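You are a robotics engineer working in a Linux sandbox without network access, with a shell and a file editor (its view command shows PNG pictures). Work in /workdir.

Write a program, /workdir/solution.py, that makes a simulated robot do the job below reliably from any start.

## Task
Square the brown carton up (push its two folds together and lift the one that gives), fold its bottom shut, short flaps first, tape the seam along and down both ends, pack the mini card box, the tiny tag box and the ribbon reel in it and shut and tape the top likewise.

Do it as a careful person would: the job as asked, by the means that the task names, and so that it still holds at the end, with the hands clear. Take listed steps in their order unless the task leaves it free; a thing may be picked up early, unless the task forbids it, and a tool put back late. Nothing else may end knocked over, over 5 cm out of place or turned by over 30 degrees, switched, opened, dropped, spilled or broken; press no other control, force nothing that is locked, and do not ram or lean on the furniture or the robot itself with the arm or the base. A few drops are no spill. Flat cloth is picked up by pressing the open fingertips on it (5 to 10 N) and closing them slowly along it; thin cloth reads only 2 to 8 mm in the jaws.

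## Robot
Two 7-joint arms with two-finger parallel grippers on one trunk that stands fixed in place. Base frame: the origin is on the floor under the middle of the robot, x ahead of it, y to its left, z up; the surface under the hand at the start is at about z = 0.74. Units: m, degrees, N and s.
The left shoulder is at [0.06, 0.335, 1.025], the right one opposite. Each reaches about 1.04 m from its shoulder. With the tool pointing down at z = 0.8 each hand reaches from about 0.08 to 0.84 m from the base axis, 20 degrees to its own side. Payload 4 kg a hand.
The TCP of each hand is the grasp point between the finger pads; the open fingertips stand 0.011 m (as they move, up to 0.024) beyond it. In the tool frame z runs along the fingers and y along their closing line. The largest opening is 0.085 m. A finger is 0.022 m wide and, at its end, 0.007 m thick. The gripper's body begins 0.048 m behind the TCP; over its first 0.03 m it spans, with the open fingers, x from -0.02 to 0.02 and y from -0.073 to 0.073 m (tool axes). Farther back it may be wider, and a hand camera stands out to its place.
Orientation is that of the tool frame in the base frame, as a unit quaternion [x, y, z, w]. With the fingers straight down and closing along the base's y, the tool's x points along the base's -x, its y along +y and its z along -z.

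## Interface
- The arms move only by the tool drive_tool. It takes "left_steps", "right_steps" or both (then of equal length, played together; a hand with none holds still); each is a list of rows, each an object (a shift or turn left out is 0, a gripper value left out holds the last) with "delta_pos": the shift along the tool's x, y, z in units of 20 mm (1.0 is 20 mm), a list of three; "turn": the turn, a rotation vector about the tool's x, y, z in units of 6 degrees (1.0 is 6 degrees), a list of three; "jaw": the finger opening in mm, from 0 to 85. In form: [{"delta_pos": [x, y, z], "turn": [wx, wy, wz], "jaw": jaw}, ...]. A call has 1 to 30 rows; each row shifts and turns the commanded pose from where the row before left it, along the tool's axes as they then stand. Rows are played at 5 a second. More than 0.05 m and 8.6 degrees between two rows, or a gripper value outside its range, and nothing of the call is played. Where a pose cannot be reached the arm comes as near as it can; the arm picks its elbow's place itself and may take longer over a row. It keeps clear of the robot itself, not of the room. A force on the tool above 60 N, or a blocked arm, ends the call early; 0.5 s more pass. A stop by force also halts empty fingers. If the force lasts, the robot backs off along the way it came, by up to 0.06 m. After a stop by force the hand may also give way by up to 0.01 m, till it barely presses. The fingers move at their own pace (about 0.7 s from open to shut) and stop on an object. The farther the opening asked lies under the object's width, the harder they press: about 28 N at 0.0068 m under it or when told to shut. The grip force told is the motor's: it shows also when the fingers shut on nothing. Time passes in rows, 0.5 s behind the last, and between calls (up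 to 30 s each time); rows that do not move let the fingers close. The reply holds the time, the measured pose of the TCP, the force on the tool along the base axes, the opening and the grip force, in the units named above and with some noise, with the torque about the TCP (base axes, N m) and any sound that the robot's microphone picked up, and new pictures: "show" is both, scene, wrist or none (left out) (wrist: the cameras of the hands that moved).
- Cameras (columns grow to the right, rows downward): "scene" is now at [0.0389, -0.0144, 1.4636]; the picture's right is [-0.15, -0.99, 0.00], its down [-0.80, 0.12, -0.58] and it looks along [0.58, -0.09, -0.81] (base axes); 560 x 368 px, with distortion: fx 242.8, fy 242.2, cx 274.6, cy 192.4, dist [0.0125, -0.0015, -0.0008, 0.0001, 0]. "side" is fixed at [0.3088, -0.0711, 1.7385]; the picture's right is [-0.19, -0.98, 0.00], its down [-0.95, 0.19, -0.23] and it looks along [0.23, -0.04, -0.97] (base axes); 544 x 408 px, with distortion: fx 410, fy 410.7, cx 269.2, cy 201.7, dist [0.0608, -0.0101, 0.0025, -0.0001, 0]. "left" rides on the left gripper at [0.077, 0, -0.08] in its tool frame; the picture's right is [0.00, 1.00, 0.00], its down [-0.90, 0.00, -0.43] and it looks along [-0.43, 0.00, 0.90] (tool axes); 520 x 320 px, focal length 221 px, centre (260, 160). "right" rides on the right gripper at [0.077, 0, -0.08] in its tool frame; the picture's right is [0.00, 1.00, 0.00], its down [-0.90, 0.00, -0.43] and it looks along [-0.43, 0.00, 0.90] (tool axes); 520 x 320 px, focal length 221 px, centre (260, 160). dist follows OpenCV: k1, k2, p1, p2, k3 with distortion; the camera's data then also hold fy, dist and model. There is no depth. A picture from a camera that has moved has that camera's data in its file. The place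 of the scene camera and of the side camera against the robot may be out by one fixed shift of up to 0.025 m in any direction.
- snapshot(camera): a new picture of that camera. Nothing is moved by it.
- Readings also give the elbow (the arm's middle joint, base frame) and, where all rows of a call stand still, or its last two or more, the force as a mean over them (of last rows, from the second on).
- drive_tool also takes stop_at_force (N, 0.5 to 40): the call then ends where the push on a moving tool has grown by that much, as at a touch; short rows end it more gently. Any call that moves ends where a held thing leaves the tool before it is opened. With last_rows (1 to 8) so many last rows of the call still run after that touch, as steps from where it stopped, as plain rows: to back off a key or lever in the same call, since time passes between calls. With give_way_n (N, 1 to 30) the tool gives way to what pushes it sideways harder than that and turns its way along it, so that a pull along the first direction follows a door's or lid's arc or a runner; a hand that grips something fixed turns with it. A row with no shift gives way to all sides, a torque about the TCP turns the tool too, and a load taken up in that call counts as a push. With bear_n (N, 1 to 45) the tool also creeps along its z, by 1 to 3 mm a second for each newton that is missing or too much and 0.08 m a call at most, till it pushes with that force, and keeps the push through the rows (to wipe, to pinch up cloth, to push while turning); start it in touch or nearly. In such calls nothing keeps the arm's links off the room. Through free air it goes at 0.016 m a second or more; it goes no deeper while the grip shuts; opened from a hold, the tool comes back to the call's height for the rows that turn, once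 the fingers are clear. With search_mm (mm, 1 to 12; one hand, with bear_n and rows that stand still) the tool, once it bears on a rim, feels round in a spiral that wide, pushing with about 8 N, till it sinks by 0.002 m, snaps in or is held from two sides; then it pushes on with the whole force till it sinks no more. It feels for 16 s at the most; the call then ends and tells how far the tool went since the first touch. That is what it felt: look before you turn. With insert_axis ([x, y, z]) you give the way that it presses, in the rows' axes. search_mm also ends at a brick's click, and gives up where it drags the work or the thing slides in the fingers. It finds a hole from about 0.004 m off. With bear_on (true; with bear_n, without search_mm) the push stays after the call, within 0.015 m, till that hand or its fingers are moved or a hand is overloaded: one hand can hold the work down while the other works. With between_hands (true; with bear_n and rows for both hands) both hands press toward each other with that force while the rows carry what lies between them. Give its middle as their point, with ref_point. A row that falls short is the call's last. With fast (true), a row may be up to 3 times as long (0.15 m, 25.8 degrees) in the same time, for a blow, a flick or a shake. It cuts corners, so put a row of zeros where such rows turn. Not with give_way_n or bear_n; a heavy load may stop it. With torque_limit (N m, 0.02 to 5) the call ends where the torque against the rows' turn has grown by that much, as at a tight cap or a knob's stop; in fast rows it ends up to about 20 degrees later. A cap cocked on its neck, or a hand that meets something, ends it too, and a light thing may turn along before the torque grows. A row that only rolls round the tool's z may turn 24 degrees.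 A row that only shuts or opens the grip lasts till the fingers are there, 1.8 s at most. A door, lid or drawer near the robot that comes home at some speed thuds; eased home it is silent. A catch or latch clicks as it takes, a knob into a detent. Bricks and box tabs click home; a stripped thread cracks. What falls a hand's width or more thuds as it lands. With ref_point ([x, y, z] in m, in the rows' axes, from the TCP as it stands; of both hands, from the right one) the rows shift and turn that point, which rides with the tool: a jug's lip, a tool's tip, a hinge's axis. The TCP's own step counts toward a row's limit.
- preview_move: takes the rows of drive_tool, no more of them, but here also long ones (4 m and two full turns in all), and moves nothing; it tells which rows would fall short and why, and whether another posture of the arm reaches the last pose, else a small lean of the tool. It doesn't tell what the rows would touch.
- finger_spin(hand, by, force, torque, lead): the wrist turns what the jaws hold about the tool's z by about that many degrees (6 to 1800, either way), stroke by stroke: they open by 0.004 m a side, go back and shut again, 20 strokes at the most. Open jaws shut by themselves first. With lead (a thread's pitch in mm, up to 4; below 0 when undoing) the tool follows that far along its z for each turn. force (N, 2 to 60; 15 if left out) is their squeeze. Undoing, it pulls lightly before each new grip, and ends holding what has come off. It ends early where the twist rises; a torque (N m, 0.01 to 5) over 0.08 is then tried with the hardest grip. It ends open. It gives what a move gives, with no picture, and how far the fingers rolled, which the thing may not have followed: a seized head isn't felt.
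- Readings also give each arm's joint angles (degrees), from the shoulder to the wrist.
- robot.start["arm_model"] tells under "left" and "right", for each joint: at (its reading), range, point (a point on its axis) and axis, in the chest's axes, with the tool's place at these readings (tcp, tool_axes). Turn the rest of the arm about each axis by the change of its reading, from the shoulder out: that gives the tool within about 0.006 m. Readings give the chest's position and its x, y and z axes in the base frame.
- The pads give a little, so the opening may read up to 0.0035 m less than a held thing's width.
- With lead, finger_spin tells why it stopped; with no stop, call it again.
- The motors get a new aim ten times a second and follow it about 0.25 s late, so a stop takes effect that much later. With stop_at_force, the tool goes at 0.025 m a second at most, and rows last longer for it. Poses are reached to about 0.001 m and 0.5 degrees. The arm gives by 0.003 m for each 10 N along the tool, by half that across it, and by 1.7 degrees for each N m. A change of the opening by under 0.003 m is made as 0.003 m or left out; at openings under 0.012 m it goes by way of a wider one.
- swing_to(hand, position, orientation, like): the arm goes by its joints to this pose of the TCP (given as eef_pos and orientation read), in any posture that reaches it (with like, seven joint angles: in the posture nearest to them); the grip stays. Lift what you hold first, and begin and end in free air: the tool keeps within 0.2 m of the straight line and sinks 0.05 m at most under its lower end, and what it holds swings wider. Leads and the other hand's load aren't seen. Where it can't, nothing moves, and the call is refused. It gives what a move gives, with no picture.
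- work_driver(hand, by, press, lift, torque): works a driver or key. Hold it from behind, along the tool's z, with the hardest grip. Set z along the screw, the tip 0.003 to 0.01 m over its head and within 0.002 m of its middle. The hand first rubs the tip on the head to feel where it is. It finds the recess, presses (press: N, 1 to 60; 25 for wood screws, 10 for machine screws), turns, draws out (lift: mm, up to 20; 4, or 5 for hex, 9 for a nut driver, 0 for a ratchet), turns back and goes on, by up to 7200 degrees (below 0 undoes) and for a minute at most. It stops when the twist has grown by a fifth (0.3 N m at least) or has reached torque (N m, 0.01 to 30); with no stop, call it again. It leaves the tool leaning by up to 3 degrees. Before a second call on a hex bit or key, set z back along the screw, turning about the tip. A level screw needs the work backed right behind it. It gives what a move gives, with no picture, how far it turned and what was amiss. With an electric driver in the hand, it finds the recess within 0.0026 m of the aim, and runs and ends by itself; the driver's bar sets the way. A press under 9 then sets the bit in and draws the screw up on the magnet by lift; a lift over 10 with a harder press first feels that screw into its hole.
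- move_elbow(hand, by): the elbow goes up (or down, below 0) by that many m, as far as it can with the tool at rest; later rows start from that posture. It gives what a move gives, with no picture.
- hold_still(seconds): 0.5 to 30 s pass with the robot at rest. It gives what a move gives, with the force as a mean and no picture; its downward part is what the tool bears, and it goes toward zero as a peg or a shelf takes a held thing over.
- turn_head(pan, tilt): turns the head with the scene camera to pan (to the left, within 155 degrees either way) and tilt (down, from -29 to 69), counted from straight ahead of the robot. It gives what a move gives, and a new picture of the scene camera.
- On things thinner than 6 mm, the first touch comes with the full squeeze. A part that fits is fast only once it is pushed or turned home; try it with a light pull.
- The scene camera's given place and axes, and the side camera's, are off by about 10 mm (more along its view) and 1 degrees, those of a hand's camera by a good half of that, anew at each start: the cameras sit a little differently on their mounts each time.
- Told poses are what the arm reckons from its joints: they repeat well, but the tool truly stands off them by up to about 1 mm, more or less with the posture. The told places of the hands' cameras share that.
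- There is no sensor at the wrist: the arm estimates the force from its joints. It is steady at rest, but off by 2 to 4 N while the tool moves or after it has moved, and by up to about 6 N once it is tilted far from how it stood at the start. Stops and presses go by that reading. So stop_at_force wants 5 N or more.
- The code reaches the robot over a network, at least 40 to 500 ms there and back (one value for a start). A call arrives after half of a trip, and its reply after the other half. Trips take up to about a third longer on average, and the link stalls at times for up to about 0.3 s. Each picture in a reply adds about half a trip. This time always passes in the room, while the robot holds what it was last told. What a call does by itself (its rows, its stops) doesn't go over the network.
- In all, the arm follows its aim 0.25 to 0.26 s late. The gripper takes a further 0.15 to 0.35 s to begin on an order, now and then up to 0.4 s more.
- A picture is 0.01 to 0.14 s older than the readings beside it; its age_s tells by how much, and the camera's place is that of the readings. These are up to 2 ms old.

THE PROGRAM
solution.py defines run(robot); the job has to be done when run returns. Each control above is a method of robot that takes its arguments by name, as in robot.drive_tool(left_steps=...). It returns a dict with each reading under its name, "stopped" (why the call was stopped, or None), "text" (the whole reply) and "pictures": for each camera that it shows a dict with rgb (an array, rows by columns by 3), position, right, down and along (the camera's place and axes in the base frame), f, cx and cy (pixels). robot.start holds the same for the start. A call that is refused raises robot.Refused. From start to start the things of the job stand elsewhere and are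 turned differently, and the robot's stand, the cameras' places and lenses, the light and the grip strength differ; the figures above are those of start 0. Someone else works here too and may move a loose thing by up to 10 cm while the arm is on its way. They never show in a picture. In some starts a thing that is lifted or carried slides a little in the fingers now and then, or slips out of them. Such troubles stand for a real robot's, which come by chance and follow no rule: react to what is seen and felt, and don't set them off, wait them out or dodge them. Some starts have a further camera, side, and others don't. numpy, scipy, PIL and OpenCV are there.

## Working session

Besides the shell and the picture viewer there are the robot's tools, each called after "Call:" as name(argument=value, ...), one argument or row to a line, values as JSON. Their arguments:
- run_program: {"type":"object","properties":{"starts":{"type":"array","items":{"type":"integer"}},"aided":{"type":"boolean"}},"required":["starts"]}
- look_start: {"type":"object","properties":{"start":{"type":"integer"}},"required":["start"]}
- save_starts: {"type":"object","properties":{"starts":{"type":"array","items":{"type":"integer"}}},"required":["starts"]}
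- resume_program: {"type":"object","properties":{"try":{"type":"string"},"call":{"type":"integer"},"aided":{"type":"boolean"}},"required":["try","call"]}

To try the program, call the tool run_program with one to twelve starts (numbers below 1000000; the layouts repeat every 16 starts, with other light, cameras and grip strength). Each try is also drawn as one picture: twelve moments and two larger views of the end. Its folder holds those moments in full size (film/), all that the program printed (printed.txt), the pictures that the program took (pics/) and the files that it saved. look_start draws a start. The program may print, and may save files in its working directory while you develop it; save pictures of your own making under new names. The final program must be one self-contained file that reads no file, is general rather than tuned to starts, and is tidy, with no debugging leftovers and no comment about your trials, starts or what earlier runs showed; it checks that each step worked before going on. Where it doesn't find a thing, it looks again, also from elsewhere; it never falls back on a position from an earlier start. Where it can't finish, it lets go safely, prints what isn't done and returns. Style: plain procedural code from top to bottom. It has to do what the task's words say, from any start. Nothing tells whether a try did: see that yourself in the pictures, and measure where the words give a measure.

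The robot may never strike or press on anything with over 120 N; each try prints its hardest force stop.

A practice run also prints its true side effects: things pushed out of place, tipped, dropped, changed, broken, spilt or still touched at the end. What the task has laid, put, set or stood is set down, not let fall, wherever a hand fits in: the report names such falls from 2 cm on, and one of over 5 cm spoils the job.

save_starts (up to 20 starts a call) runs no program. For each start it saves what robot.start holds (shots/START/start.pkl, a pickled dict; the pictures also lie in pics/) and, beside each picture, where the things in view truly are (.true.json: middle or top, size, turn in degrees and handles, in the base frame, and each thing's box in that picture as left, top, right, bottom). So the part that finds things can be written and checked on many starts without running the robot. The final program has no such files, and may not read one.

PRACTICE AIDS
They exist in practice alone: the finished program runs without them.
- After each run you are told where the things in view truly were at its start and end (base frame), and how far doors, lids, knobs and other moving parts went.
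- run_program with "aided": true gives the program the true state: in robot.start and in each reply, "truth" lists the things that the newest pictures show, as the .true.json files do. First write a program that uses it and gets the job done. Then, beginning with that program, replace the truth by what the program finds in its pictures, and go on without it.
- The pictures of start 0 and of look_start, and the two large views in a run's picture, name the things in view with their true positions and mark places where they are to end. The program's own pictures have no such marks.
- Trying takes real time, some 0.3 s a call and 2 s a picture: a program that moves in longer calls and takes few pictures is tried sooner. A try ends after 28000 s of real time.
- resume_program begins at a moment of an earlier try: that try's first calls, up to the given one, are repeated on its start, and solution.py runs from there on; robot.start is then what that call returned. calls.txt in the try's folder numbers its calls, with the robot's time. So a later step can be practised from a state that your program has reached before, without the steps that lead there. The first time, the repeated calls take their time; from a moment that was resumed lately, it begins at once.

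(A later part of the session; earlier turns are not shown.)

```bash
cd /workdir && sed -n 1,460p p3_job.py
```

```text
# ---------------------------------------------------------------- choosing room on the table

def clearance(centre, yaw, half_length, half_width, discs):
    """The gap between a rectangle and the nearest of the discs (x, y, radius)."""
    local = np.abs((discs[:, :2] - centre[:2]) @ yawed(yaw)[:2, :2]) - (half_length, half_width)
    return (np.linalg.norm(np.maximum(local, 0), axis=1) + np.minimum(local.max(axis=1), 0) - discs[:, 2]).min()


def lack(room, wanted):
    return max(0.0, wanted - room)


def discs_on(thing, spots):
    return [(*(thing["centre"] + yawed(thing["yaw"]) @ vec(x, y, 0))[:2], radius) for x, y, radius in spots]


def footprint(thing):
    if thing["name"] == GUN:
        position, axes = thing_pose(thing)
        return [(*(position + axes @ (x, y, 0))[:2], radius) for x, y, radius in GUN_DISCS]
    length, width, _ = ITEMS[thing["name"]]
    return discs_on(thing, [(side * (length - width) / 2, 0, width * (0.6 if length > width else 0.5)) for side in (-1, 1)])


def off_carton(box, discs):
    return clearance(box["centre"], box["yaw"], LENGTH / 2 + CARD, WIDTH / 2 + CARD, np.array(discs))


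def loose_things(but=None):
    return np.array([disc for name, thing in state["things"].items() if name != but for disc in footprint(thing)])


def cramping(way, box):
    """How deep the hand would at most reach into the carton's card, or into the leaflet that stands behind the work."""
    balls = np.vstack([hand_balls(*pose) for pose in way[:1] + in_steps(way, 0.04, 30)])
    centres, radii = balls[:, :3], balls[:, 3]
    gaps = [table_room(ball[:3]) - ball[3] for ball in balls if ball[0] > 0.72 and ball[1] > -0.5 and ball[2] < TABLE + 0.2]
    for (corner, ahead, _, aside), _ in carton_shape(box):
        sides = np.array([ahead - corner, aside - corner])
        nearest = corner + ((centres - corner) @ np.linalg.pinv(sides)).clip(0, 1) @ sides
        gaps.append((np.linalg.norm(centres - nearest, axis=1) - radii).min() - CARD)
    return lack(min(gaps), 0)


def squaring_place(flat):
    """The middle and yaw at which the flat carton is best squared: where it lies, if there is room."""
    discs, middle, yaw = loose_things(), flat["centre"], wrapped(flat["yaw"] + 90) - 90

    def cost(shift, new_yaw):
        centre, along, across = middle + shift, heading(new_yaw), heading(new_yaw + 90)
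        crowding = sum(lack(clearance(middle + shift * share, yaw + (new_yaw - yaw) * share ** 2,
                                      0.165, 0.114, discs), 0.002) for share in np.linspace(0.125, 1, 8)) / 4
        crowding += lack(clearance(centre - 0.182 * along, new_yaw, 0.018, 0.033, discs), 0.003)
        crowding += lack(clearance(centre + 0.19 * along, new_yaw, 0.025, 0.07, discs), 0.005)
        crowding += sum(lack(table_room(centre + x * along + y * across), room)
                        for x, y, room in ((-0.17, 0, 0.02), (0, -0.08, 0), (-0.16, 0.114, 0), (0.16, 0.114, 0.01)))
        for hand, x in (("left", -0.17), ("right", 0.16)):
            span = np.linalg.norm((centre + x * along - shoulder(hand))[:2])
            crowding += lack(span, 0.30) + lack(0.60, span)
        effort = np.linalg.norm(shift) + 0.001 * abs(new_yaw - yaw)
        best_yaw = -93 + 70 * ((centre + WIDTH / 2 * along)[1] + 0.22)
        return crowding + 0.002 * lack(13, abs(new_yaw - best_yaw)) + 0.03 * effort + 0.002 * (effort > 0)

    options = itertools.product([vec(x, y, 0) for x in np.arange(-5, 6) * 0.02 for y in np.arange(-8, 6) * 0.015],
                                (yaw, -82, -92, -102))
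    shift, new_yaw = min(options, key=lambda option: cost(*option))
    return middle + shift, new_yaw


def working_place():
    """Where the carton stands for the rest of the job, and the yaw of its seam.

    The right arm can draw the gun over it only along a line that passes just outside its shoulder.
    """
    discs, places = loose_things(), []
    for span, bearing, skew in itertools.product(np.arange(0.42, 0.485, 0.01), range(8, 34, 2), (4, 6, 8, 10, 12)):
        centre, yaw = at_height(shoulder("right"), 0) + span * heading(bearing), 180 + bearing + skew
        roll, wrist = centre - 0.18 * heading(yaw), centre - 0.15 * heading(yaw) + 0.26 * heading(yaw + 90)
        cost = lack(clearance(centre, 0, 0, 0, discs), 0.125) + lack(table_room(centre), 0.13)
        cost += lack(table_room(roll), -0.005) + lack(table_room(wrist), -0.08)
        cost += 0.1 * abs(span - 0.45) + 0.0001 * abs(bearing - 16) + 0.001 * abs(skew - 8 + 150 * (span - 0.45))
        places.append((cost, centre, yaw))
    return min(places, key=lambda place: place[0])[1:]


# ---------------------------------------------------------------- squaring the carton

def approach(box, ways):
    """Brings the hands over their work, and makes sure that the carton still stands as it did."""
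    for hand, way in ways.items():
        reach(hand, way)
    glance(box, *ways)


def slide_flat(flat, middle, yaw):
    """Slides the flat carton over the table under the fingertips of both hands."""
    start, start_yaw = flat["centre"], wrapped(flat["yaw"] + 90) - 90

    def pose(hand, share, lift):
        along = heading(start_yaw + (yaw - start_yaw) * share ** 2)
        outward, top = (along, 0.0117) if hand == "right" else (-along, 0.0085)
        point = at_height(start + (middle - start) * share + 0.115 * outward, TABLE + top + lift)
        ahead = at_height(point - shoulder(hand), 0)
        return touching(point, UP, hand_axes(-along, unit(ahead), np.clip(130 * (0.40 - np.linalg.norm(ahead)), 0, 18)))

    approach(flat, {hand: [pose(hand, 0, 0.06), pose(hand, 0, 0), pose(hand, 1, 0)] for hand in HANDS})
    move_both(pose, [(0, 0.01)], step=0.02)
    move_both(pose, [(0, -0.005)], step=0.004)
    move_both(pose, [(share, -0.005) for share in np.linspace(0.1, 1, 10)], step=0.008, turn=4)
    move_both(pose, [(1, 0.05)], step=0.02)
    return {**flat, "centre": middle, "yaw": yaw}


def square_up(flat):
    """Pushes the two folds together, lifts the right one and bends the walls past square, so that they stay."""
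    along, across, opened = heading(flat["yaw"]), heading(flat["yaw"] + 90), flat["angle"]
    left_fold = at_height(flat["centre"], TABLE) - along * (LENGTH + WIDTH * cos(opened)) / 2

    def fingers(hand, x, z, lean):
        outward = 1 if hand == "right" else -1
        axes = about(across, outward * lean) @ yawed(flat["yaw"]) @ DOWN
        edge = left_fold + x * along + z * UP
        return edge - axes[:, 2] * tip_length(50) - outward * 0.011 * axes[:, 0], axes, 50

    def slide(angle):
        return WIDTH * max(0, cos(opened) - cos(min(angle, 90))) if angle > 16 else 0

    def stop(angle, lean, back=0.0, lift=0.0):
        x = 0.0015 + slide(angle) - 0.003 * sin(angle) * (angle > 16) * (1 if angle < 60 else 0.7)
        return fingers("left", x - back, 0.0012 + 0.022 * sin(lean) + lift, lean)

    def arc(angle, press, lift=0.0):
        radius = WIDTH - press
        return fingers("right", slide(angle) + LENGTH + radius * cos(angle), CARD + radius * sin(angle) + lift, 8)

    first = max(opened, 2)
    approach(flat, {"left": [stop(0, 6, 0.011, 0.06), stop(0, 6), stop(90, 22)],
                    "right": [arc(first, -0.015, 0.06), arc(first, 0), arc(90, 0), arc(137, 0)]})
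    if go({"left": [stop(0, 6, 0.011, 0.01)], "right": [arc(first, -0.015, 0.01)]}, step=0.008, feel=10):
        raise Trouble("something lies beside a fold")
    go({"left": [stop(0, 6, 0.007), stop(0, 6)], "right": [arc(first, -0.010), arc(first, 0.004)]}, step=0.004)
    for angle, press in ((4, 0.008), (8, 0.012), (12, 0.015), (16, 0.015)):
        if angle > opened:
            move("right", arc(angle, press), step=0.005)
    for angle, lean, press in ((22, 6, 0.011), (30, 6, 0.010), (45, 6, 0.008), (60, 10, 0.007), (70, 16, 0.006),
                               (80, 20, 0.006), (90, 22, 0.006)):
        if angle > opened:
            go({"left": [stop(angle, lean)], "right": [arc(angle, press)]}, step=0.008, turn=5)
    move("left", stop(90, 22, 0.03), stop(90, 20, 0.06, 0.1), stop(90, 20, 0.18, 0.22))
    for angle, press in ((100, 0.004), (110, 0.002), (120, -0.001), (130, -0.002), (137, -0.002)):
        move("right", arc(angle, press), step=0.008)
    wait(100)
    move("right", arc(120, -0.001), arc(110, 0.002), arc(100, 0.003), arc(88, 0.002), step=0.008)
    move("right", arc(88, -0.02), step=0.004)
    move("right", arc(88, -0.02, 0.08))
    return {"stand": "lying", "centre": at_height(left_fold + along * (slide(90) + LENGTH / 2), 0),
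            "yaw": flat["yaw"], "angle": 87}


def square(flat):
    """Squares the flat carton up, where there is room for that."""
    middle, yaw = squaring_place(flat)
    goal = {"centre": middle, "yaw": yaw}
    if flat["angle"] < 10 and not same_place(flat, goal, 0.005, 3):
        flat = find_box(slide_flat(flat, middle, yaw))
        if not same_place(flat, goal, 0.025, 8):
            raise Trouble("the flat carton didn't slide along")
    return square_up(flat)


# ---------------------------------------------------------------- moving the squared carton

def carry(box, start, end, half, rolls, tilts):
    """Squeezes the carton between the shut fingertips of both hands, rolls it about that line and sets it down.

    start and end are the point midway between the fingertips and the yaw of the line from left to right.
    Of the rolls, and of the tilts by which the fingers point down, those that suit the arms are taken.
    """
    def tip(hand, first, tilt, roll, point, yaw, rolled, tilted, out):
        inward, angle = heading(yaw) * (1 if hand == "left" else -1), first + rolled * roll
        level = about(heading(yaw), angle) @ np.column_stack([UP, np.cross(inward, UP), inward])
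        edge = (0.011 * abs(cos(angle)) + 0.007 * abs(sin(angle))) * UP
        tilting = about(np.cross(UP, inward), tilted * tilt)
        return point - inward * (half + out) + edge - tilting @ (edge + 0.024 * inward), tilting @ level, 0

    def aloft(free, free_yaw):
        stations = [(source + 0.02 * UP, yaw, 0, 1), (target + 0.02 * UP, new_yaw, 1, 1)] if rolls == (0,) else [
            (at_height(source, free[2]), yaw, 0, 1),
            *[(free, free_yaw, rolled, tilted) for rolled, tilted in ((0, 1), (0, 0), (0.5, 0), (1, 0), (1, 1))],
            (at_height(target, free[2]), new_yaw, 1, 1)]
        return [(*station, squeeze) for station in stations]

    def plan(hand, roll):
        return max((best_posture(hand, [tip(hand, *hold, roll, *station) for station in whole])[0], hold)
                   for hold in itertools.product((90, -90), tilts))

    def pose(hand, *station):
        return tip(hand, *plans[roll][hand][1], roll, *station)

    (source, yaw), (target, new_yaw), squeeze = start, end, -0.005
    down, away = (target - 0.002 * UP, new_yaw, 1, 1), (target + 0.15 * UP, new_yaw, 1, 1, 0.04)
    for x, y, z, share in ((0.47, -0.16, 0.19, 0.5), (0.47, -0.16, 0.26, 0.5), (0.47, -0.2, 0.26, 0.8), (0.52, -0.16, 0.26, 0.4)):
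        carried = aloft(vec(x, y, TABLE + z), new_yaw + wrapped(-88 - new_yaw) * share)
        whole = [(source + 0.13 * UP, yaw, 0, 1, 0.04), (source, yaw, 0, 1, 0.025), (source, yaw, 0, 1, squeeze), *carried,
                 (*down, squeeze), (*down, 0.03), away]
        plans = {roll: {hand: plan(hand, roll) for hand in HANDS} for roll in rolls}
        roll = max(rolls, key=lambda roll: min(plans[roll].values()))
        if min(plans[roll].values())[0] >= 0:
            break
    approach(box, {hand: [pose(hand, *station) for station in whole] for hand in HANDS})
    move_both(pose, whole[1:2], step=0.025)
    move_both(pose, whole[2:3], step=0.004)
    try:
        move_both(pose, carried + [(target + 0.008 * UP, new_yaw, 1, 1, squeeze)], step=0.012, turn=5.5)
    except Trouble:
        go({hand: [(at_height(aimed(hand)[0], TABLE + 0.08), aimed(hand)[1])] for hand in HANDS}, step=0.008, feel=8, loosely=True)
        raise
    move_both(pose, [(*down, squeeze), (*down, 0.012)], step=0.003)
    move_both(pose, whole[-2:])


def stand_up(box):
    """Stands the lying tube on its top flaps, where it has room to be turned."""
    place, _ = state["place"] = working_place()
    carry(box, (at_height(box["centre"], TABLE + 0.071), box["yaw"]), (at_height(place, TABLE + FLAP + HEIGHT / 2), -85),
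          LENGTH / 2 + CARD, (-90,), (40,))
    return {"stand": "inverted", "centre": place, "yaw": 275, "angle": box["angle"], "flaps": (0, 0, 0, 0)}


def turn_lengthwise(box):
    """Turns the standing tube by a long flap till its seam runs toward the robot."""
    place, travel = state["place"]
    centre, yaw = box["centre"], travel + wrapped(box["yaw"] - travel - 30, 180) + 30

    def pose(middle, now, z, opening):
        flap = middle + (WIDTH + CARD) / 2 * heading(now + 90)
        return at_height(flap, rim_height(box) + FLAP + z), yawed(now) @ DOWN, opening

    way = [pose(centre, now, -0.004, 0) for now in np.linspace(yaw, travel, 6)] + [pose(place, travel, -0.004, 0)]
    approach(box, {"right": [pose(centre, yaw, 0.05, 44), *way]})
    move("right", pose(centre, yaw, -0.005, 44), step=0.015)
    try:
        set_jaws("right", 0)
        move("right", *way[1:], step=0.01, turn=5)
    finally:
        set_jaws("right", 44)
    move("right", pose(place, travel, 0.06, 44))
    return {**box, "centre": place, "yaw": travel}


def turn_over(box):
    """Turns the carton onto its taped bottom."""
    box, (place, travel) = kept_in_place(box, 2), state["place"]
    carry(box, (at_height(box["centre"], TABLE + 0.084), box["yaw"] + 90), (at_height(place, TABLE + 0.079), travel + 90),
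          WIDTH / 2 + CARD, (180, -180), (40, 52))
    return {"stand": "upright", "centre": place, "yaw": travel, "angle": 180 - box["angle"], "flaps": (0, 0, 0, 0)}


def in_place(box, slack=1):
    """Whether the carton stands near enough to its working place; to the left of it the arms have more leeway."""
    place, travel = state["place"]
    return same_place(box, {"centre": place + (0, 0.005, 0), "yaw": travel - 1}, 0.018 * slack, 5 * slack)


def put_in_place(box):
    place, travel = state["place"]
    if abs(wrapped(box["yaw"] - travel)) > 25 and max(np.abs(box["flaps"])) < 12:
        return turn_lengthwise(box)
    grip = rim_height(box) - 0.025
    carry(box, (at_height(box["centre"], grip), box["yaw"] + 90), (at_height(place, grip), travel + 90),
          WIDTH / 2 + CARD, (0,), (40, 52))
    return {**box, "centre": place, "yaw": travel}


def kept_in_place(box, slack=1):
    """The carton, put back first if it has strayed."""
    return box if in_place(box, slack) else find_box(put_in_place(box))


# ---------------------------------------------------------------- folding the flaps

def on_flap(hinge, outward, angle, distance, axes, off=0.0):
    """The shut fingertips on the outer face of a flap that is folded in by an angle."""
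    normal = outward * cos(angle) + UP * sin(angle)
    point = hinge + distance * (UP * cos(angle) - outward * sin(angle))
    return touching(point + normal * (CARD + off), normal, axes)


def fold_short_flaps(box):
    """Bends both short flaps past flat and holds them there till they keep the fold.

    Over the packed things they go down till they touch them.
    """
    rim, along, _ = box_frame(box)

    def pose(hand, angle, off=0.0, lift=0.0):
        outward, axes = -along, hand_axes(-along, -along, np.interp(angle, (35, 80), (0, 14)))
        if hand == "left":
            outward, axes = along, about(along, np.interp(angle, (50, 130, 150), (28, 9, 4))) @ hand_axes(along, along, 12)
        return on_flap(rim + outward * LENGTH / 2 + (lift - 0.0045) * UP, outward, angle, 0.05, axes, off)

    first = min(box["flaps"][:2])
    deepest = 152 if box["stand"] == "inverted" else 146
    approach(box, {hand: [pose(hand, first, 0.02, 0.06), pose(hand, first), pose(hand, deepest)] for hand in HANDS[::-1]})
    move_both(pose, [(first, 0.02)], step=0.02)
    move_both(pose, [(angle,) for angle in np.linspace(first, deepest, 11)], step=0.008)
    wait(20)
    move_both(pose, [(angle,) for angle in np.linspace(deepest, 80, 5)] + [(60, 0, 0.07)], step=0.012)
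    return {**box, "flaps": (88, 88, *box["flaps"][2:])}


def fold_long_flap(box, hand):
    """Folds the long flap on a hand's side flat and holds it, so that it springs back only part of the way.

    The other hand backs the carton meanwhile: two flaps folded at once would wedge the short ones between them.
    """
    rim, along, across = box_frame(box)
    axes = {"left": hand_axes(-along, -across, 40), "right": hand_axes(across, across, 30)}
    side = HANDS.index(hand)
    other, first, outward = HANDS[1 - side], box["flaps"][2 + side], across * (2 * side - 1)

    def pose(angle, off=0.0, lift=0.0):
        return on_flap(rim + outward * WIDTH / 2 + lift * UP, outward, angle, 0.045, axes[hand], off)

    def backing(off, lift=0.0):
        return touching(rim - (WIDTH / 2 + CARD + off) * outward + (lift - 0.008) * UP, -outward, axes[other])

    arc, outside = [pose(angle) for angle in np.linspace(first, 88, 8)], pose(min(first, 0), 0.025, 0.06)
    ways = {hand: [outside, *arc], other: [backing(0.04, 0.1), backing(0.04), backing(0)]}
    approach(box, {either: ways[either] for either in HANDS})
    go({hand: [pose(first, 0.02)], other: [backing(0.04)]}, step=0.02)
    move(other, backing(0), step=0.008)
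    jammed = move(hand, *arc, step=0.007, feel=30)
    if not jammed:
        move(hand, pose(90, -0.005), step=0.004)
        wait(20)
        move(hand, pose(75), pose(60), pose(45), step=0.015)
    go({hand: [pose(min(first, 30), 0.02, 0.02), outside], other: [backing(0.04), backing(0.04, 0.1)]}, step=0.02)
    if jammed:
        raise Trouble("a long flap jams on the short ones")
    return {**box, "flaps": np.where(np.arange(4) == 2 + side, 52, box["flaps"])}


def fold_flaps(box):
    """Folds the short flaps till they lie flat enough, then the long ones over them."""
    box = kept_in_place(box)
    for attempt in range(3):
        if max(box["flaps"][2:]) < 25 and (attempt == 0 or min(box["flaps"][:2]) < 80):
            box = find_box(fold_short_flaps(box))
    if max(box["flaps"][2:]) < 25 and min(box["flaps"][:2]) < 70:
        raise Trouble("a short flap doesn't stay folded")
    if box["flaps"][2] < 45:
        box = find_box(fold_long_flap(box, "left"))
    return fold_long_flap(box, "right") if box["flaps"][3] < 45 else box


def spread_long_flaps(box):
    """Bends both long flaps outward, to make room for the hand."""
    box = kept_in_place(box, 2)
    rim, along, across = box_frame(box)

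    def pose(hand, angle, inside=0.0, lift=0.0):
        outward = across if hand == "right" else -across
        normal = outward * cos(angle) + UP * sin(angle)
        point = rim + outward * WIDTH / 2 + 0.05 * (UP * cos(angle) - outward * sin(angle)) + lift * UP
        return touching(point - normal * inside, -normal, hand_axes(across if hand == "right" else -along, outward, 15))

    approach(box, {hand: [pose(hand, 0, -0.02, 0.08), pose(hand, 0, 0.02), pose(hand, -50)] for hand in HANDS})
    move_both(pose, [(0, 0.022, 0.04), (0, 0.022)], step=0.02)
    move_both(pose, [(0,), (-17,), (-34,), (-50,)], step=0.008)
    wait(2)
    move_both(pose, [(-20,), (0, 0.005, 0.01), (0, 0, 0.07), (0, -0.10, 0.12)], step=0.015)
    return {**box, "flaps": (0, 0, -25, -25)}


# ---------------------------------------------------------------- holding things

def grip(hand, name, grasp, width, squeeze, leeway=2.2):
    """Lowers the open fingers round a thing and closes them to so much under its width (all in mm)."""
    if move(hand, grasp, step=0.008, feel=10):
        raise Trouble(f"the fingers met something over the {name}")
    set_jaws(hand, width - squeeze)
    wait(0.5)
    if abs(gap(hand) - width + 0.5) > leeway:
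        set_jaws(hand, grasp[2])
        raise Trouble(f"the fingers didn't close on the {name}")
    state["loads"][hand] = name, min(gap(hand), width)
    state["lifted"].add(name)


def let_go(hand, opening):
    state["loads"].pop(hand, None)
    set_jaws(hand, opening)
    wait(0.5)


def drag(hand, thing, place, box):
    """Draws a thing over the table to a place, under the fingertips pressed on top of it (of the gun, on its roll)."""
    corners = corners_of(thing_shape(thing)[:2])
    top = at_height(corners.mean(axis=0), corners[:, 2].max())

    def way(azimuth, lean):
        start = touching(top, UP, hand_axes(heading(azimuth), heading(azimuth), lean), 20)
        end = shifted(start, place - thing["centre"])
        return [shifted(start, -0.07 * start[1][:, 2]), start, end, shifted(end, 0.07 * UP)]

    ways = [(lean, way(azimuth, lean)) for azimuth in range(0, 360, 30) for lean in (-40, -22, 0, 22)]
    best = first_in_reach(hand, [(cramping(way, box) + 0.0001 * abs(lean), way) for lean, way in ways])
    if not best:
        raise Trouble(f"the {thing['name']} lies out of reach")
    _, start, end, away = best[1]
    reach(hand, best[1])
    move(hand, start, shifted(start, -0.015 * UP), step=0.006, feel=7)
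    pressed = (aimed(hand)[0][2] - start[0][2] - 0.003) * UP
    move(hand, shifted(start, pressed), shifted(end, pressed), step=0.008)
    move(hand, away, step=0.015)
    thing["centre"] = place


# ---------------------------------------------------------------- taping

def gun_axes(travel, tilt):
    """The gun upright on the line of travel: nose down at tilt 0, and ahead of the handle above 0."""
    along = heading(travel)
    nose, roll_side = along * sin(tilt) - UP * cos(tilt), -along * cos(tilt) - UP * sin(tilt)
    return np.column_stack([nose, roll_side, np.cross(nose, roll_side)])


def gun_grasp(gun):
    position, axes = thing_pose(gun)
    return position + axes @ GUN_GRIP, axes @ yawed(180) @ DOWN


def gun_rest(gun, slant=33):
    """Where the gun hangs between table and carton, low over its own place, with the fingers slanting down to it."""
    place = np.clip(gun["centre"][:2], (0.42, -0.48), (0.51, -0.44))
    return at_height(place, TABLE + 0.32 - 0.0009 * slant), gun_axes(185, 0) @ pitched(-slant) @ yawed(180) @ DOWN


def gun_rising(gun):
    """The way along which the gun turns in the fingers, by its weight, while its nose stays on the table."""
    grasp = gun_grasp(gun)
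    return [shifted(grasp, 0.203 * (sin(slant) * UP + (1 - cos(slant)) * grasp[1][:, 0])) for slant in (11, 22, GUN_SLANT)]


def gun_leaving(gun):
    """The way on from there to the rest."""
    return [shifted(gun_rising(gun)[-1], 0.085 * UP), gun_rest(gun, 80), gun_rest(gun)]


def gun_way(gun):
    grasp = (*gun_grasp(gun), 50)
    return [shifted(grasp, 0.07 * UP), grasp, *gun_rising(gun), *gun_leaving(gun)]


def handy(gun, box):
    """Whether the gun lies so that it can be taken for taping."""
    way = gun_way(gun)
```

```bash
cd /workdir && sed -n 460,880p p3_job.py
```

```text
    way = gun_way(gun)
    return (lies_flat(gun) and abs(wrapped(gun["yaw"])) < 50 and cramping(way[:5], box) == 0
            and off_carton(box, footprint(gun)) > 0.01 and best_posture("right", way)[0] > 2)


def slid(gun, goal, share):
    """The gun on its way over the table to a goal; at first it hardly turns."""
    return {**gun, "centre": goal["centre"] + (gun["centre"] - goal["centre"]) * (1 - share) ** 2,
            "yaw": gun["yaw"] + (goal["yaw"] - gun["yaw"]) * share ** 2}


def sliding_goal(gun, box, turn):
    """The best place near its own to which the gun can be slid while it turns by an angle: its cost, and the gun there."""
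    home = state.get("gun home", gun)

    def cost(goal):
        total = 0.15 * np.linalg.norm(goal["centre"] - home["centre"]) + lack(goal["centre"][0], 0.48) / 3
        for share in np.linspace(0.125, 1, 8):
            discs = footprint(slid(gun, goal, share))
            total += lack(off_carton(box, discs), 0.08 if share == 1 else 0.015)
            total += sum(lack(table_room(vec(x, y, 0)), radius - 0.03) for x, y, radius in discs) / 3
        return total + 0.0006 * lack(0, abs(wrapped(goal["yaw"] - np.clip(wrapped(home["yaw"]), -25, 25)))) + 0.0001 * abs(turn)

    places = [home["centre"]] + [vec(x, y, 0) for x in np.arange(0.44, 0.65, 0.05) for y in np.arange(-0.56, -0.35, 0.05)]
    return min(((cost(goal), goal) for goal in ({**gun, "centre": place, "yaw": gun["yaw"] + turn} for place in places)),
               key=lambda option: option[0])


def turn_gun(gun, box):
    """Slides a fallen gun by its handle to a roomy place; tells whether there was room and reach for that.

    If it is on edge, it is then tipped so that it comes to lie hub up; if it lies hub down, it is stood on edge.
    """
    (position, axes), roll = thing_pose(gun), gun["rest"][0]
    on_edge = abs(sin(roll)) > 0.7
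    last_rest = vec(45 * np.sign(sin(roll)), gun["rest"][1] / 2) if on_edge else vec(0, 0) if cos(roll) > 0 else vec(-90, 48.5)
    tipping, width = wrapped(last_rest - gun["rest"]), 1000 * (HANDLE_THICKNESS if on_edge else HANDLE_WIDTH)

    def off_table(point, tool, *opening):
        return at_height(point, max(point[2], TABLE + 0.031 + 0.03 * abs(tool[2, 1]))), tool, *opening

    def grasp(x, sign, lean):
        line = sign * axes[:, 2 if on_edge else 1]
        side = unit(np.cross(UP, line))
        fingers = np.cross(side, line) * cos(lean) + side * np.sign(side @ axes[:, 0]) * sin(lean)
        return off_table(position + axes @ (x, GUN_GRIP[1], 0), np.column_stack([np.cross(line, fingers), line, fingers]), width + 20)

    def way(goal, start):
        stations = [thing_pose(slid(gun, goal, share)) for share in np.linspace(0, 1, 13)]
        stations += [thing_pose({**goal, "rest": gun["rest"] + tipping * share}) for share in np.linspace(0.2, 1, 5)]
        carried = [off_table(there + turned @ axes.T @ (start[0] - position) + 0.003 * UP, turned @ axes.T @ start[1])
                   for there, turned in stations]
        return [shifted(start, -0.07 * start[1][:, 2]), start, *carried, shifted(carried[-1], -0.08 * carried[-1][1][:, 2])]

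    places = (-0.11,) if on_edge and gun["rest"][1] > 35 else (-0.075, -0.11, -0.13)
    grasps = [grasp(*hold) for hold in itertools.product(places, (1, -1), (5, 28))]
    grasps = [start for start in grasps if cramping([start, shifted(start, -0.07 * start[1][:, 2])], box) < 0.003]
    straight = wrapped(np.clip(wrapped(state.get("gun home", gun)["yaw"]), -25, 25) - gun["yaw"])
    goals = [sliding_goal(gun, box, turn) for turn in straight + np.arange(-360, 361, 30) if abs(turn) < 230 and grasps]
    ways = [(cost, way(goal, start), goal) for cost, goal in goals for start in grasps]
    best = first_in_reach("right", [(cost + 3 * cramping(way, box), way, goal) for cost, way, goal in ways])
    if best:
        _, (above, start, *carried, away), state["things"][GUN] = best
        reach("right", best[1])
        grip("right", GUN, start, width, width, leeway=12)
        try:
            move("right", *carried, step=0.012, turn=5)
        finally:
            let_go("right", start[2])
        move("right", away, step=0.01)
    return bool(best)


def handy_gun(box):
    """Finds the gun, and sets it right where it can't be taken as it lies."""
    for _ in range(6):
        gun = find_thing(GUN)
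        if handy(gun, box):
            return gun
        if not turn_gun(gun, box):
            drag("right", gun, sliding_goal(gun, box, 0)[1]["centre"], box)
    raise Trouble("the tape gun doesn't come to lie as it should")


def take_gun(gun):
    """Takes the gun by its handle and lets it sink to a slant in the fingers, where they hold it best against twist."""
    way = gun_way(gun)
    reach("right", way)
    look_again(gun, "right")
    grip("right", GUN, way[1], 1000 * HANDLE_WIDTH, 3)
    state.setdefault("gun home", gun)
    move("right", *gun_rising(gun), step=0.008)
    set_jaws("right", 0)
    wait(0.5)
    move("right", *gun_leaving(gun), step=0.03, turn=6)


def put_gun_back():
    """Lays the gun down where it was taken from; the place is kept in mind till the gun is seen to lie there."""
    home = state["gun home"]
    rising, grasp = gun_rising(home), gun_grasp(home)
    move("right", *gun_leaving(home)[::-1], shifted(rising[-1], 0.04 * UP), step=0.03, turn=6)
    move("right", *rising[::-1], shifted(grasp, 0.002 * UP), step=0.008)
    let_go("right", 50)
    move("right", shifted(grasp, 0.12 * UP))
    state["things"][GUN] = home
    check_home(find_thing(GUN))


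def check_home(gun):
    if lies_flat(gun) and same_place(gun, state["gun home"], 0.03, 15):
        del state["gun home"]


def return_gun(box):
    gun = handy_gun(box)
    check_home(gun)
    if "gun home" in state:
        take_gun(gun)
        put_gun_back()
    return box


def lay_tape(box, held):
    """Rolls the tape up the far end, along the seam and down the near end, and cuts it there.

    x runs along the seam from its middle toward the robot, z up from the rim; both tell the roller's axle.
    """
    def gun_pose(x, z, tilt):
        rim, along, _ = box_frame(box)
        axes = gun_axes(box["yaw"], tilt)
        return rim + x * along + (z + 0.0025) * UP + axes @ (held["grip"] - GUN_ROLLER), axes @ held["tool"]

    def press(end, z, tilt, depth, force, stiffness):
        """Presses the roller from free air on the near (1) or far (-1) end, and returns the x that gives the force."""
        rim, along, _ = box_frame(box)
        settle("right")
        unloaded = wrench("right")
        for attempt in range(3):
            move("right", gun_pose(end * (off_wall - depth), z, tilt), step=0.004)
            felt = push_at("right", rim + end * off_wall * along + z * UP, end * along, unloaded)
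            if abs(felt - force) < 0.15 * force or attempt == 2:
                return end * (off_wall - depth)
            depth += np.clip(0.7 * (force - felt) / stiffness, -0.003, 0.004)

    def hold(z):
        rim, along, _ = box_frame(box)
        back = heading(box["yaw"] - 35)
        return touching(rim + 0.07 * along + (CARD + z) * UP, UP, hand_axes(-back, back, 24), 56)

    def pin(z, aside):
        rim, along, across = box_frame(box)
        return touching(rim - 0.062 * along - aside * across + (CARD + z) * UP, UP, hand_axes(-along, -across, 45))

    wall, tab = LENGTH / 2 + CARD, TABS[box["stand"]]
    off_wall, top = wall + ROLLER_RADIUS, ROLLER_RADIUS - 0.005
    across, rest = box_frame(box)[2], gun_rest(state["gun home"])
    beside = shifted(hold(0.06), -0.15 * across)
    approach(box, {"left": [hold(0.09), hold(0), beside, pin(0.05, 0.1), pin(0, 0)]})
    move("left", hold(0.05), hold(-0.011), step=0.008)
    box = glance({**box, "flaps": (90, 90, 90, 90)}, "left")

    above = vec(0.43, -0.44, rim_height(box) + 0.225), rest[1]
    move("right", above, gun_pose(-0.11, 0.06, -18), gun_pose(-0.124, 0.03, -12), step=0.025)
    for force in (5.8, 6.8, 7.8):
        held = gun_in_hand() or held
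        move("right", gun_pose(-0.122, -tab, 2), step=0.025)
        far = press(-1, -tab, 2, 0.003 * force + 0.0006, force, 300)
        move("right", gun_pose(far, -0.012, -5), step=0.004, turn=3)
        if heard("rip"):
            break
        move("right", gun_pose(-0.124, -0.012, -5), gun_pose(-0.124, 0.03, -12), step=0.012)
    else:
        raise Trouble("the tape doesn't stick on the far end")
    move("right", gun_pose(far, -0.005, -6), gun_pose(far, 0.015, -9), gun_pose(0.008 - wall, top, -10), step=0.004, turn=3)
    move("right", gun_pose(0, top, 0), step=0.008)

    move("left", hold(0.03), beside, pin(0.05, 0.1), pin(0.015, 0.053), step=0.03, turn=6)
    move("left", pin(-0.012, 0.053), step=0.006)
    move("right", gun_pose(0, top, 0), gun_pose(wall - 0.002, top, 0), step=0.008)
    move("left", pin(0.01, 0.053), pin(0.01, 0), pin(-0.014, 0), step=0.008)

    move("right", gun_pose(wall + 0.004, 0.012, 0), gun_pose(wall + 0.012, 0.014, -20), gun_pose(wall + 0.016, 0.012, -57),
         step=0.008, turn=5)
    held = gun_in_hand() or held
    move("right", gun_pose(off_wall + 0.007, -0.004, -57), step=0.006)
    near = press(1, -0.004, -57, 0.011, 6.5, 580)
    move("right", gun_pose(near, -tab - 0.002, -57), step=0.004)
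    for tilt in (-48, -40, -33):
        blade = gun_axes(box["yaw"], tilt) @ (GUN_ROLLER - GUN_BLADE) @ heading(box["yaw"])
        move("right", gun_pose(near + 0.002 + max(0, blade - ROLLER_RADIUS), -tab - 0.002, tilt), step=0.006, turn=3)
        if heard("snap"):
            break
    move("right", gun_pose(0.145, -tab - 0.002, max(tilt, -40)), step=0.006)
    move("right", shifted(gun_pose(0.145, -0.04, -33), 0.12 * across), rest, step=0.025, turn=6)
    move("left", pin(0.03, 0), pin(0.10, 0.10))
    return box


def tape_seam(box):
    gun = handy_gun(box)
    box = kept_in_place(box)
    take_gun(gun)
    held = gun_in_hand()
    if not held or abs(held["slant"] - GUN_SLANT) > 14 or abs(held["grip"][0] - GUN_GRIP[0] + 0.007) > 0.018:
        raise Trouble("the gun has shifted in the fingers")
    box = state["box"] = lay_tape(box, held)
    put_gun_back()
    return box


# ---------------------------------------------------------------- packing

def grasp_height(name):
    return max(ITEMS[name][2] - 0.002, 0.027)


def grasp_for(item, box):
    """The best grasp of a thing across its width, or None where the arm can't take it as it lies."""
    name = item["name"]

    def grasp(azimuth):
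        axes = hand_axes(heading(azimuth), -heading(azimuth), GRASP_LEAN)
        return at_height(item["centre"], TABLE + grasp_height(name)) - 0.004 * heading(azimuth), axes, 1000 * ITEMS[name][1] + 24

    def worth(azimuth):
        pose = grasp(azimuth)
        for_fingers = clearance(pose[0], azimuth, 0.012, pose[2] / 2000 + 0.008, loose_things(but=name))
        comfort = best_posture("left", [shifted(pose, 0.06 * UP), pose])[0]
        cramped = cramping([shifted(pose, 0.2 * UP), pose], box)
        return min(comfort, 24) - 100 * (comfort < 2 or cramped > 0.004) - 2000 * (lack(for_fingers, 0.005) + cramped)

    turns = range(0, 360, 45) if name == REEL else (0, 180)
    best, azimuth = max((worth(item["yaw"] + turn), item["yaw"] + turn) for turn in turns)
    return grasp(azimuth) if best > -50 else None


def roomy_place(item, box):
    """A place not far from a thing at which the left hand gets at it better."""
    def cost(place):
        span = np.linalg.norm((place - shoulder("left"))[:2])
        crowding = [lack(off_carton(box, [(*spot[:2], 0)]), 0.12) + lack(clearance(spot, 0, 0, 0, loose_things(item["name"])), 0.06)
                    for spot in np.linspace(place, item["centre"], 3, endpoint=False)]
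        return np.mean(crowding) + 3 * lack(table_room(place), 0.06) + lack(span, 0.42) + lack(0.6, span)

    return min((item["centre"] + 0.09 * heading(angle) for angle in range(0, 360, 20)), key=cost)


def tip_over(item, box):
    """Tips a thing that stands on edge onto its face with the sides of the fingertips; tells whether there was room."""
    size, axes = vec(*ITEMS[item["name"]]), thing_pose(item)[1]
    top, outward = at_height(item["centre"], TABLE + abs(axes[2]) @ size - 0.014), at_height(item["centre"] - shoulder("left"), 0)

    def way(direction):
        fingers = hand_axes(direction * np.sign(direction @ outward), -unit(outward), 28)
        return [touching(top + (moved - size[2] / 2 - 0.011) * direction + lift * UP, UP, fingers, 22)
                for moved, lift in ((-0.012, 0.06), (-0.012, 0), (0.035, 0), (0.025, 0.01), (0.015, 0.07))]

    falls = [(item["centre"] + 0.06 * direction, way(direction)) for direction in np.outer((1, -1), unit(at_height(axes[:, 2], 0)))]
    best = first_in_reach("left", [(-table_room(place), way) for place, way in falls
                                   if cramping(way, box) == 0 and off_carton(box, [(*place[:2], 0.04)]) > 0])
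    if best:
        reach("left", best[1])
        move("left", best[1][1], step=0.008, feel=10)
        move("left", *best[1][2:], step=0.008)
    return bool(best)


def pick_up(name, box):
    for _ in range(5):
        item = find_thing(name)
        grasp = state["taken"] = lies_flat(item) and grasp_for(item, box)
        if grasp:
            break
        if lies_flat(item) or not tip_over(item, box):
            drag("left", item, roomy_place(item, box), box)
    else:
        raise Trouble(f"the {name} can't be taken where it lies")
    reach("left", [shifted(grasp, 0.05 * UP), grasp])
    look_again(item, "left")
    grip("left", name, grasp, 1000 * ITEMS[name][1], 5)
    move("left", shifted(grasp[:2], 0.05 * UP), step=0.015)


def set_back():
    """Sets the thing in the left hand down where it was taken from."""
    grasp = state["taken"]
    reach("left", [shifted(grasp[:2], 0.06 * UP), grasp[:2]])
    move("left", grasp[:2], step=0.008, feel=8)
    let_go("left", grasp[2])
    move("left", shifted(grasp, 0.06 * UP))


def make_room(box):
    """Opens the fingers between the two boxes, which slides them to the ends of the carton."""
    rim, _, across = box_frame(box)

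    def pose(z, opening):
        return at_height(rim + 0.005 * across, TABLE + 0.046 + z), hand_axes(across, -across, GRASP_LEAN), opening

    approach(box, {"left": [pose(0.19, 15), pose(0, 15)]})
    move("left", pose(0.05, 15), step=0.02)
    if not move("left", pose(0, 15), step=0.008, feel=8):
        move("left", *[pose(0, opening) for opening in (30, 45, 55, 63)])
        set_jaws("left", 40)
    move("left", pose(0.19, 40), step=0.025)


def pack(box, name, end):
    """Picks a thing up and sets it down in the carton: at its near end (1), its far end (-1) or the middle (0)."""
    box, width = kept_in_place(box, 2), ITEMS[name][1]

    def inside(z, x=1.0):
        rim, along, across = box_frame(box)
        tilt = 25 * abs(end)
        axes = about(across, -end * 25) @ hand_axes(across, -across, GRASP_LEAN)
        floor = TABLE + 2 * CARD + grasp_height(name) * cos(tilt) + width / 2 * sin(tilt)
        return at_height(rim + end * x * (0.0705 - width / 2) * along + 0.005 * across, floor + z), axes

    if end == 0:
        make_room(box)
    pick_up(name, box)
    beside = shifted(inside(0.185, 0), -0.15 * box_frame(box)[2])
    reach("left", [beside, inside(0.185, 0), inside(0.185, 0.7), inside(0)], height=beside[0][2])
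    move("left", inside(0.185, 0), inside(0.185, 0.7), step=0.03)
    box = glance(box, "left")
    move("left", inside(0.14, 0.7))
    move("left", inside(0.06, 0.7), inside(0.03), inside(0.002), step=0.008, feel=8)
    low = aimed("left")
    if low[0][2] > inside(0.036)[0][2]:
        move("left", inside(0.2, 0.7), step=0.02)
        raise Trouble(f"the {name} met something on its way into the carton")
    let_go("left", 1000 * width + (14 if end else 8))
    move("left", shifted(low, -0.035 * low[1][:, 2]), step=0.008)
    move("left", inside(0.08, 0.6), inside(0.2, 0.6), step=0.02)
    return box


# ---------------------------------------------------------------- the job

def withdraw():
    """Takes both hands up and off the work, and puts back what they hold."""
    for hand in ("right", "left"):
        position, axes = state["aim"][hand] = measured(hand)
        back = position - 0.03 * axes[:, 2] * (hand not in state["loads"])
        if position[2] < SWING_HEIGHT - 0.05:
            move(hand, (back, axes), (at_height(back, min(back[2] + 0.2, SWING_HEIGHT)), axes), step=0.015, loosely=True)
    if "right" in state["loads"]:
        put_gun_back()
    if "left" in state["loads"]:
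        set_back()


def persist(step, done, *details):
    """Does a step till a look at the carton shows that it is done; after any trouble the hands first withdraw."""
    troubled = False
    for _ in range(ATTEMPTS):
        try:
            if troubled:
                withdraw()
                find_box(state["box"])
                troubled = False
            if done(state["box"]) or done(find_box(step(state["box"], *details))):
                return
            raise Trouble("the look after it shows it undone")
        except (Trouble, state["robot"].Refused) as trouble:
            print(f"{step.__name__}: {trouble}")
            troubled = True
    raise Trouble(f"{step.__name__} failed {ATTEMPTS} times")


def square_carton():
    for pan, tilt in ((-12, 54), (-12, 54), (-22, 58), (-4, 50)):
        try:
            survey(pan, tilt)
            break
        except (Trouble, state["robot"].Refused) as trouble:
            print(f"survey: {trouble}")
            withdraw()
    else:
        raise Trouble("the things on the table can't be made out")
    persist(square, lambda box: box["angle"] > 80)
    persist(stand_up, lambda box: box["stand"] == "inverted")


def shut_and_tape():
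    persist(put_in_place, in_place)
    persist(fold_flaps, lambda box: min(box["flaps"][2:]) >= 45)
    persist(tape_seam, lambda box: box["taped"])
    persist(return_gun, lambda box: "gun home" not in state)


def pack_things():
    persist(turn_over, lambda box: box["stand"] == "upright")
    persist(spread_long_flaps, lambda box: max(box["flaps"][2:]) < -12)
    for name, end in zip(ITEMS, (-1, 1, 0)):
        persist(pack, lambda box: name in state["lifted"] and name in box["contents"], name, end)
        del state["things"][name]


def run(robot):
    state.clear()
    state.update(robot=robot, readings=dict(robot.start), sounds="", loads={}, things={}, lifted=set())
    load_arms(robot.start)
    state["aim"] = {hand: measured(hand) for hand in HANDS}
    to_do = {"square the carton up": square_carton, "shut and tape its bottom": shut_and_tape,
             "pack the three things": pack_things, "shut and tape its top": shut_and_tape}
    try:
        for name, job in list(to_do.items()):
            job()
            del to_do[name]
    except Exception as trouble:
        print(f"Given up: {trouble}. Not done: {', '.join(to_do)}.")
    for _ in range(ATTEMPTS):
        try:
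            withdraw()
            for hand in HANDS:
                park(hand)
            return
        except (Trouble, robot.Refused) as trouble:
            print(f"Clearing the hands: {trouble}")
```

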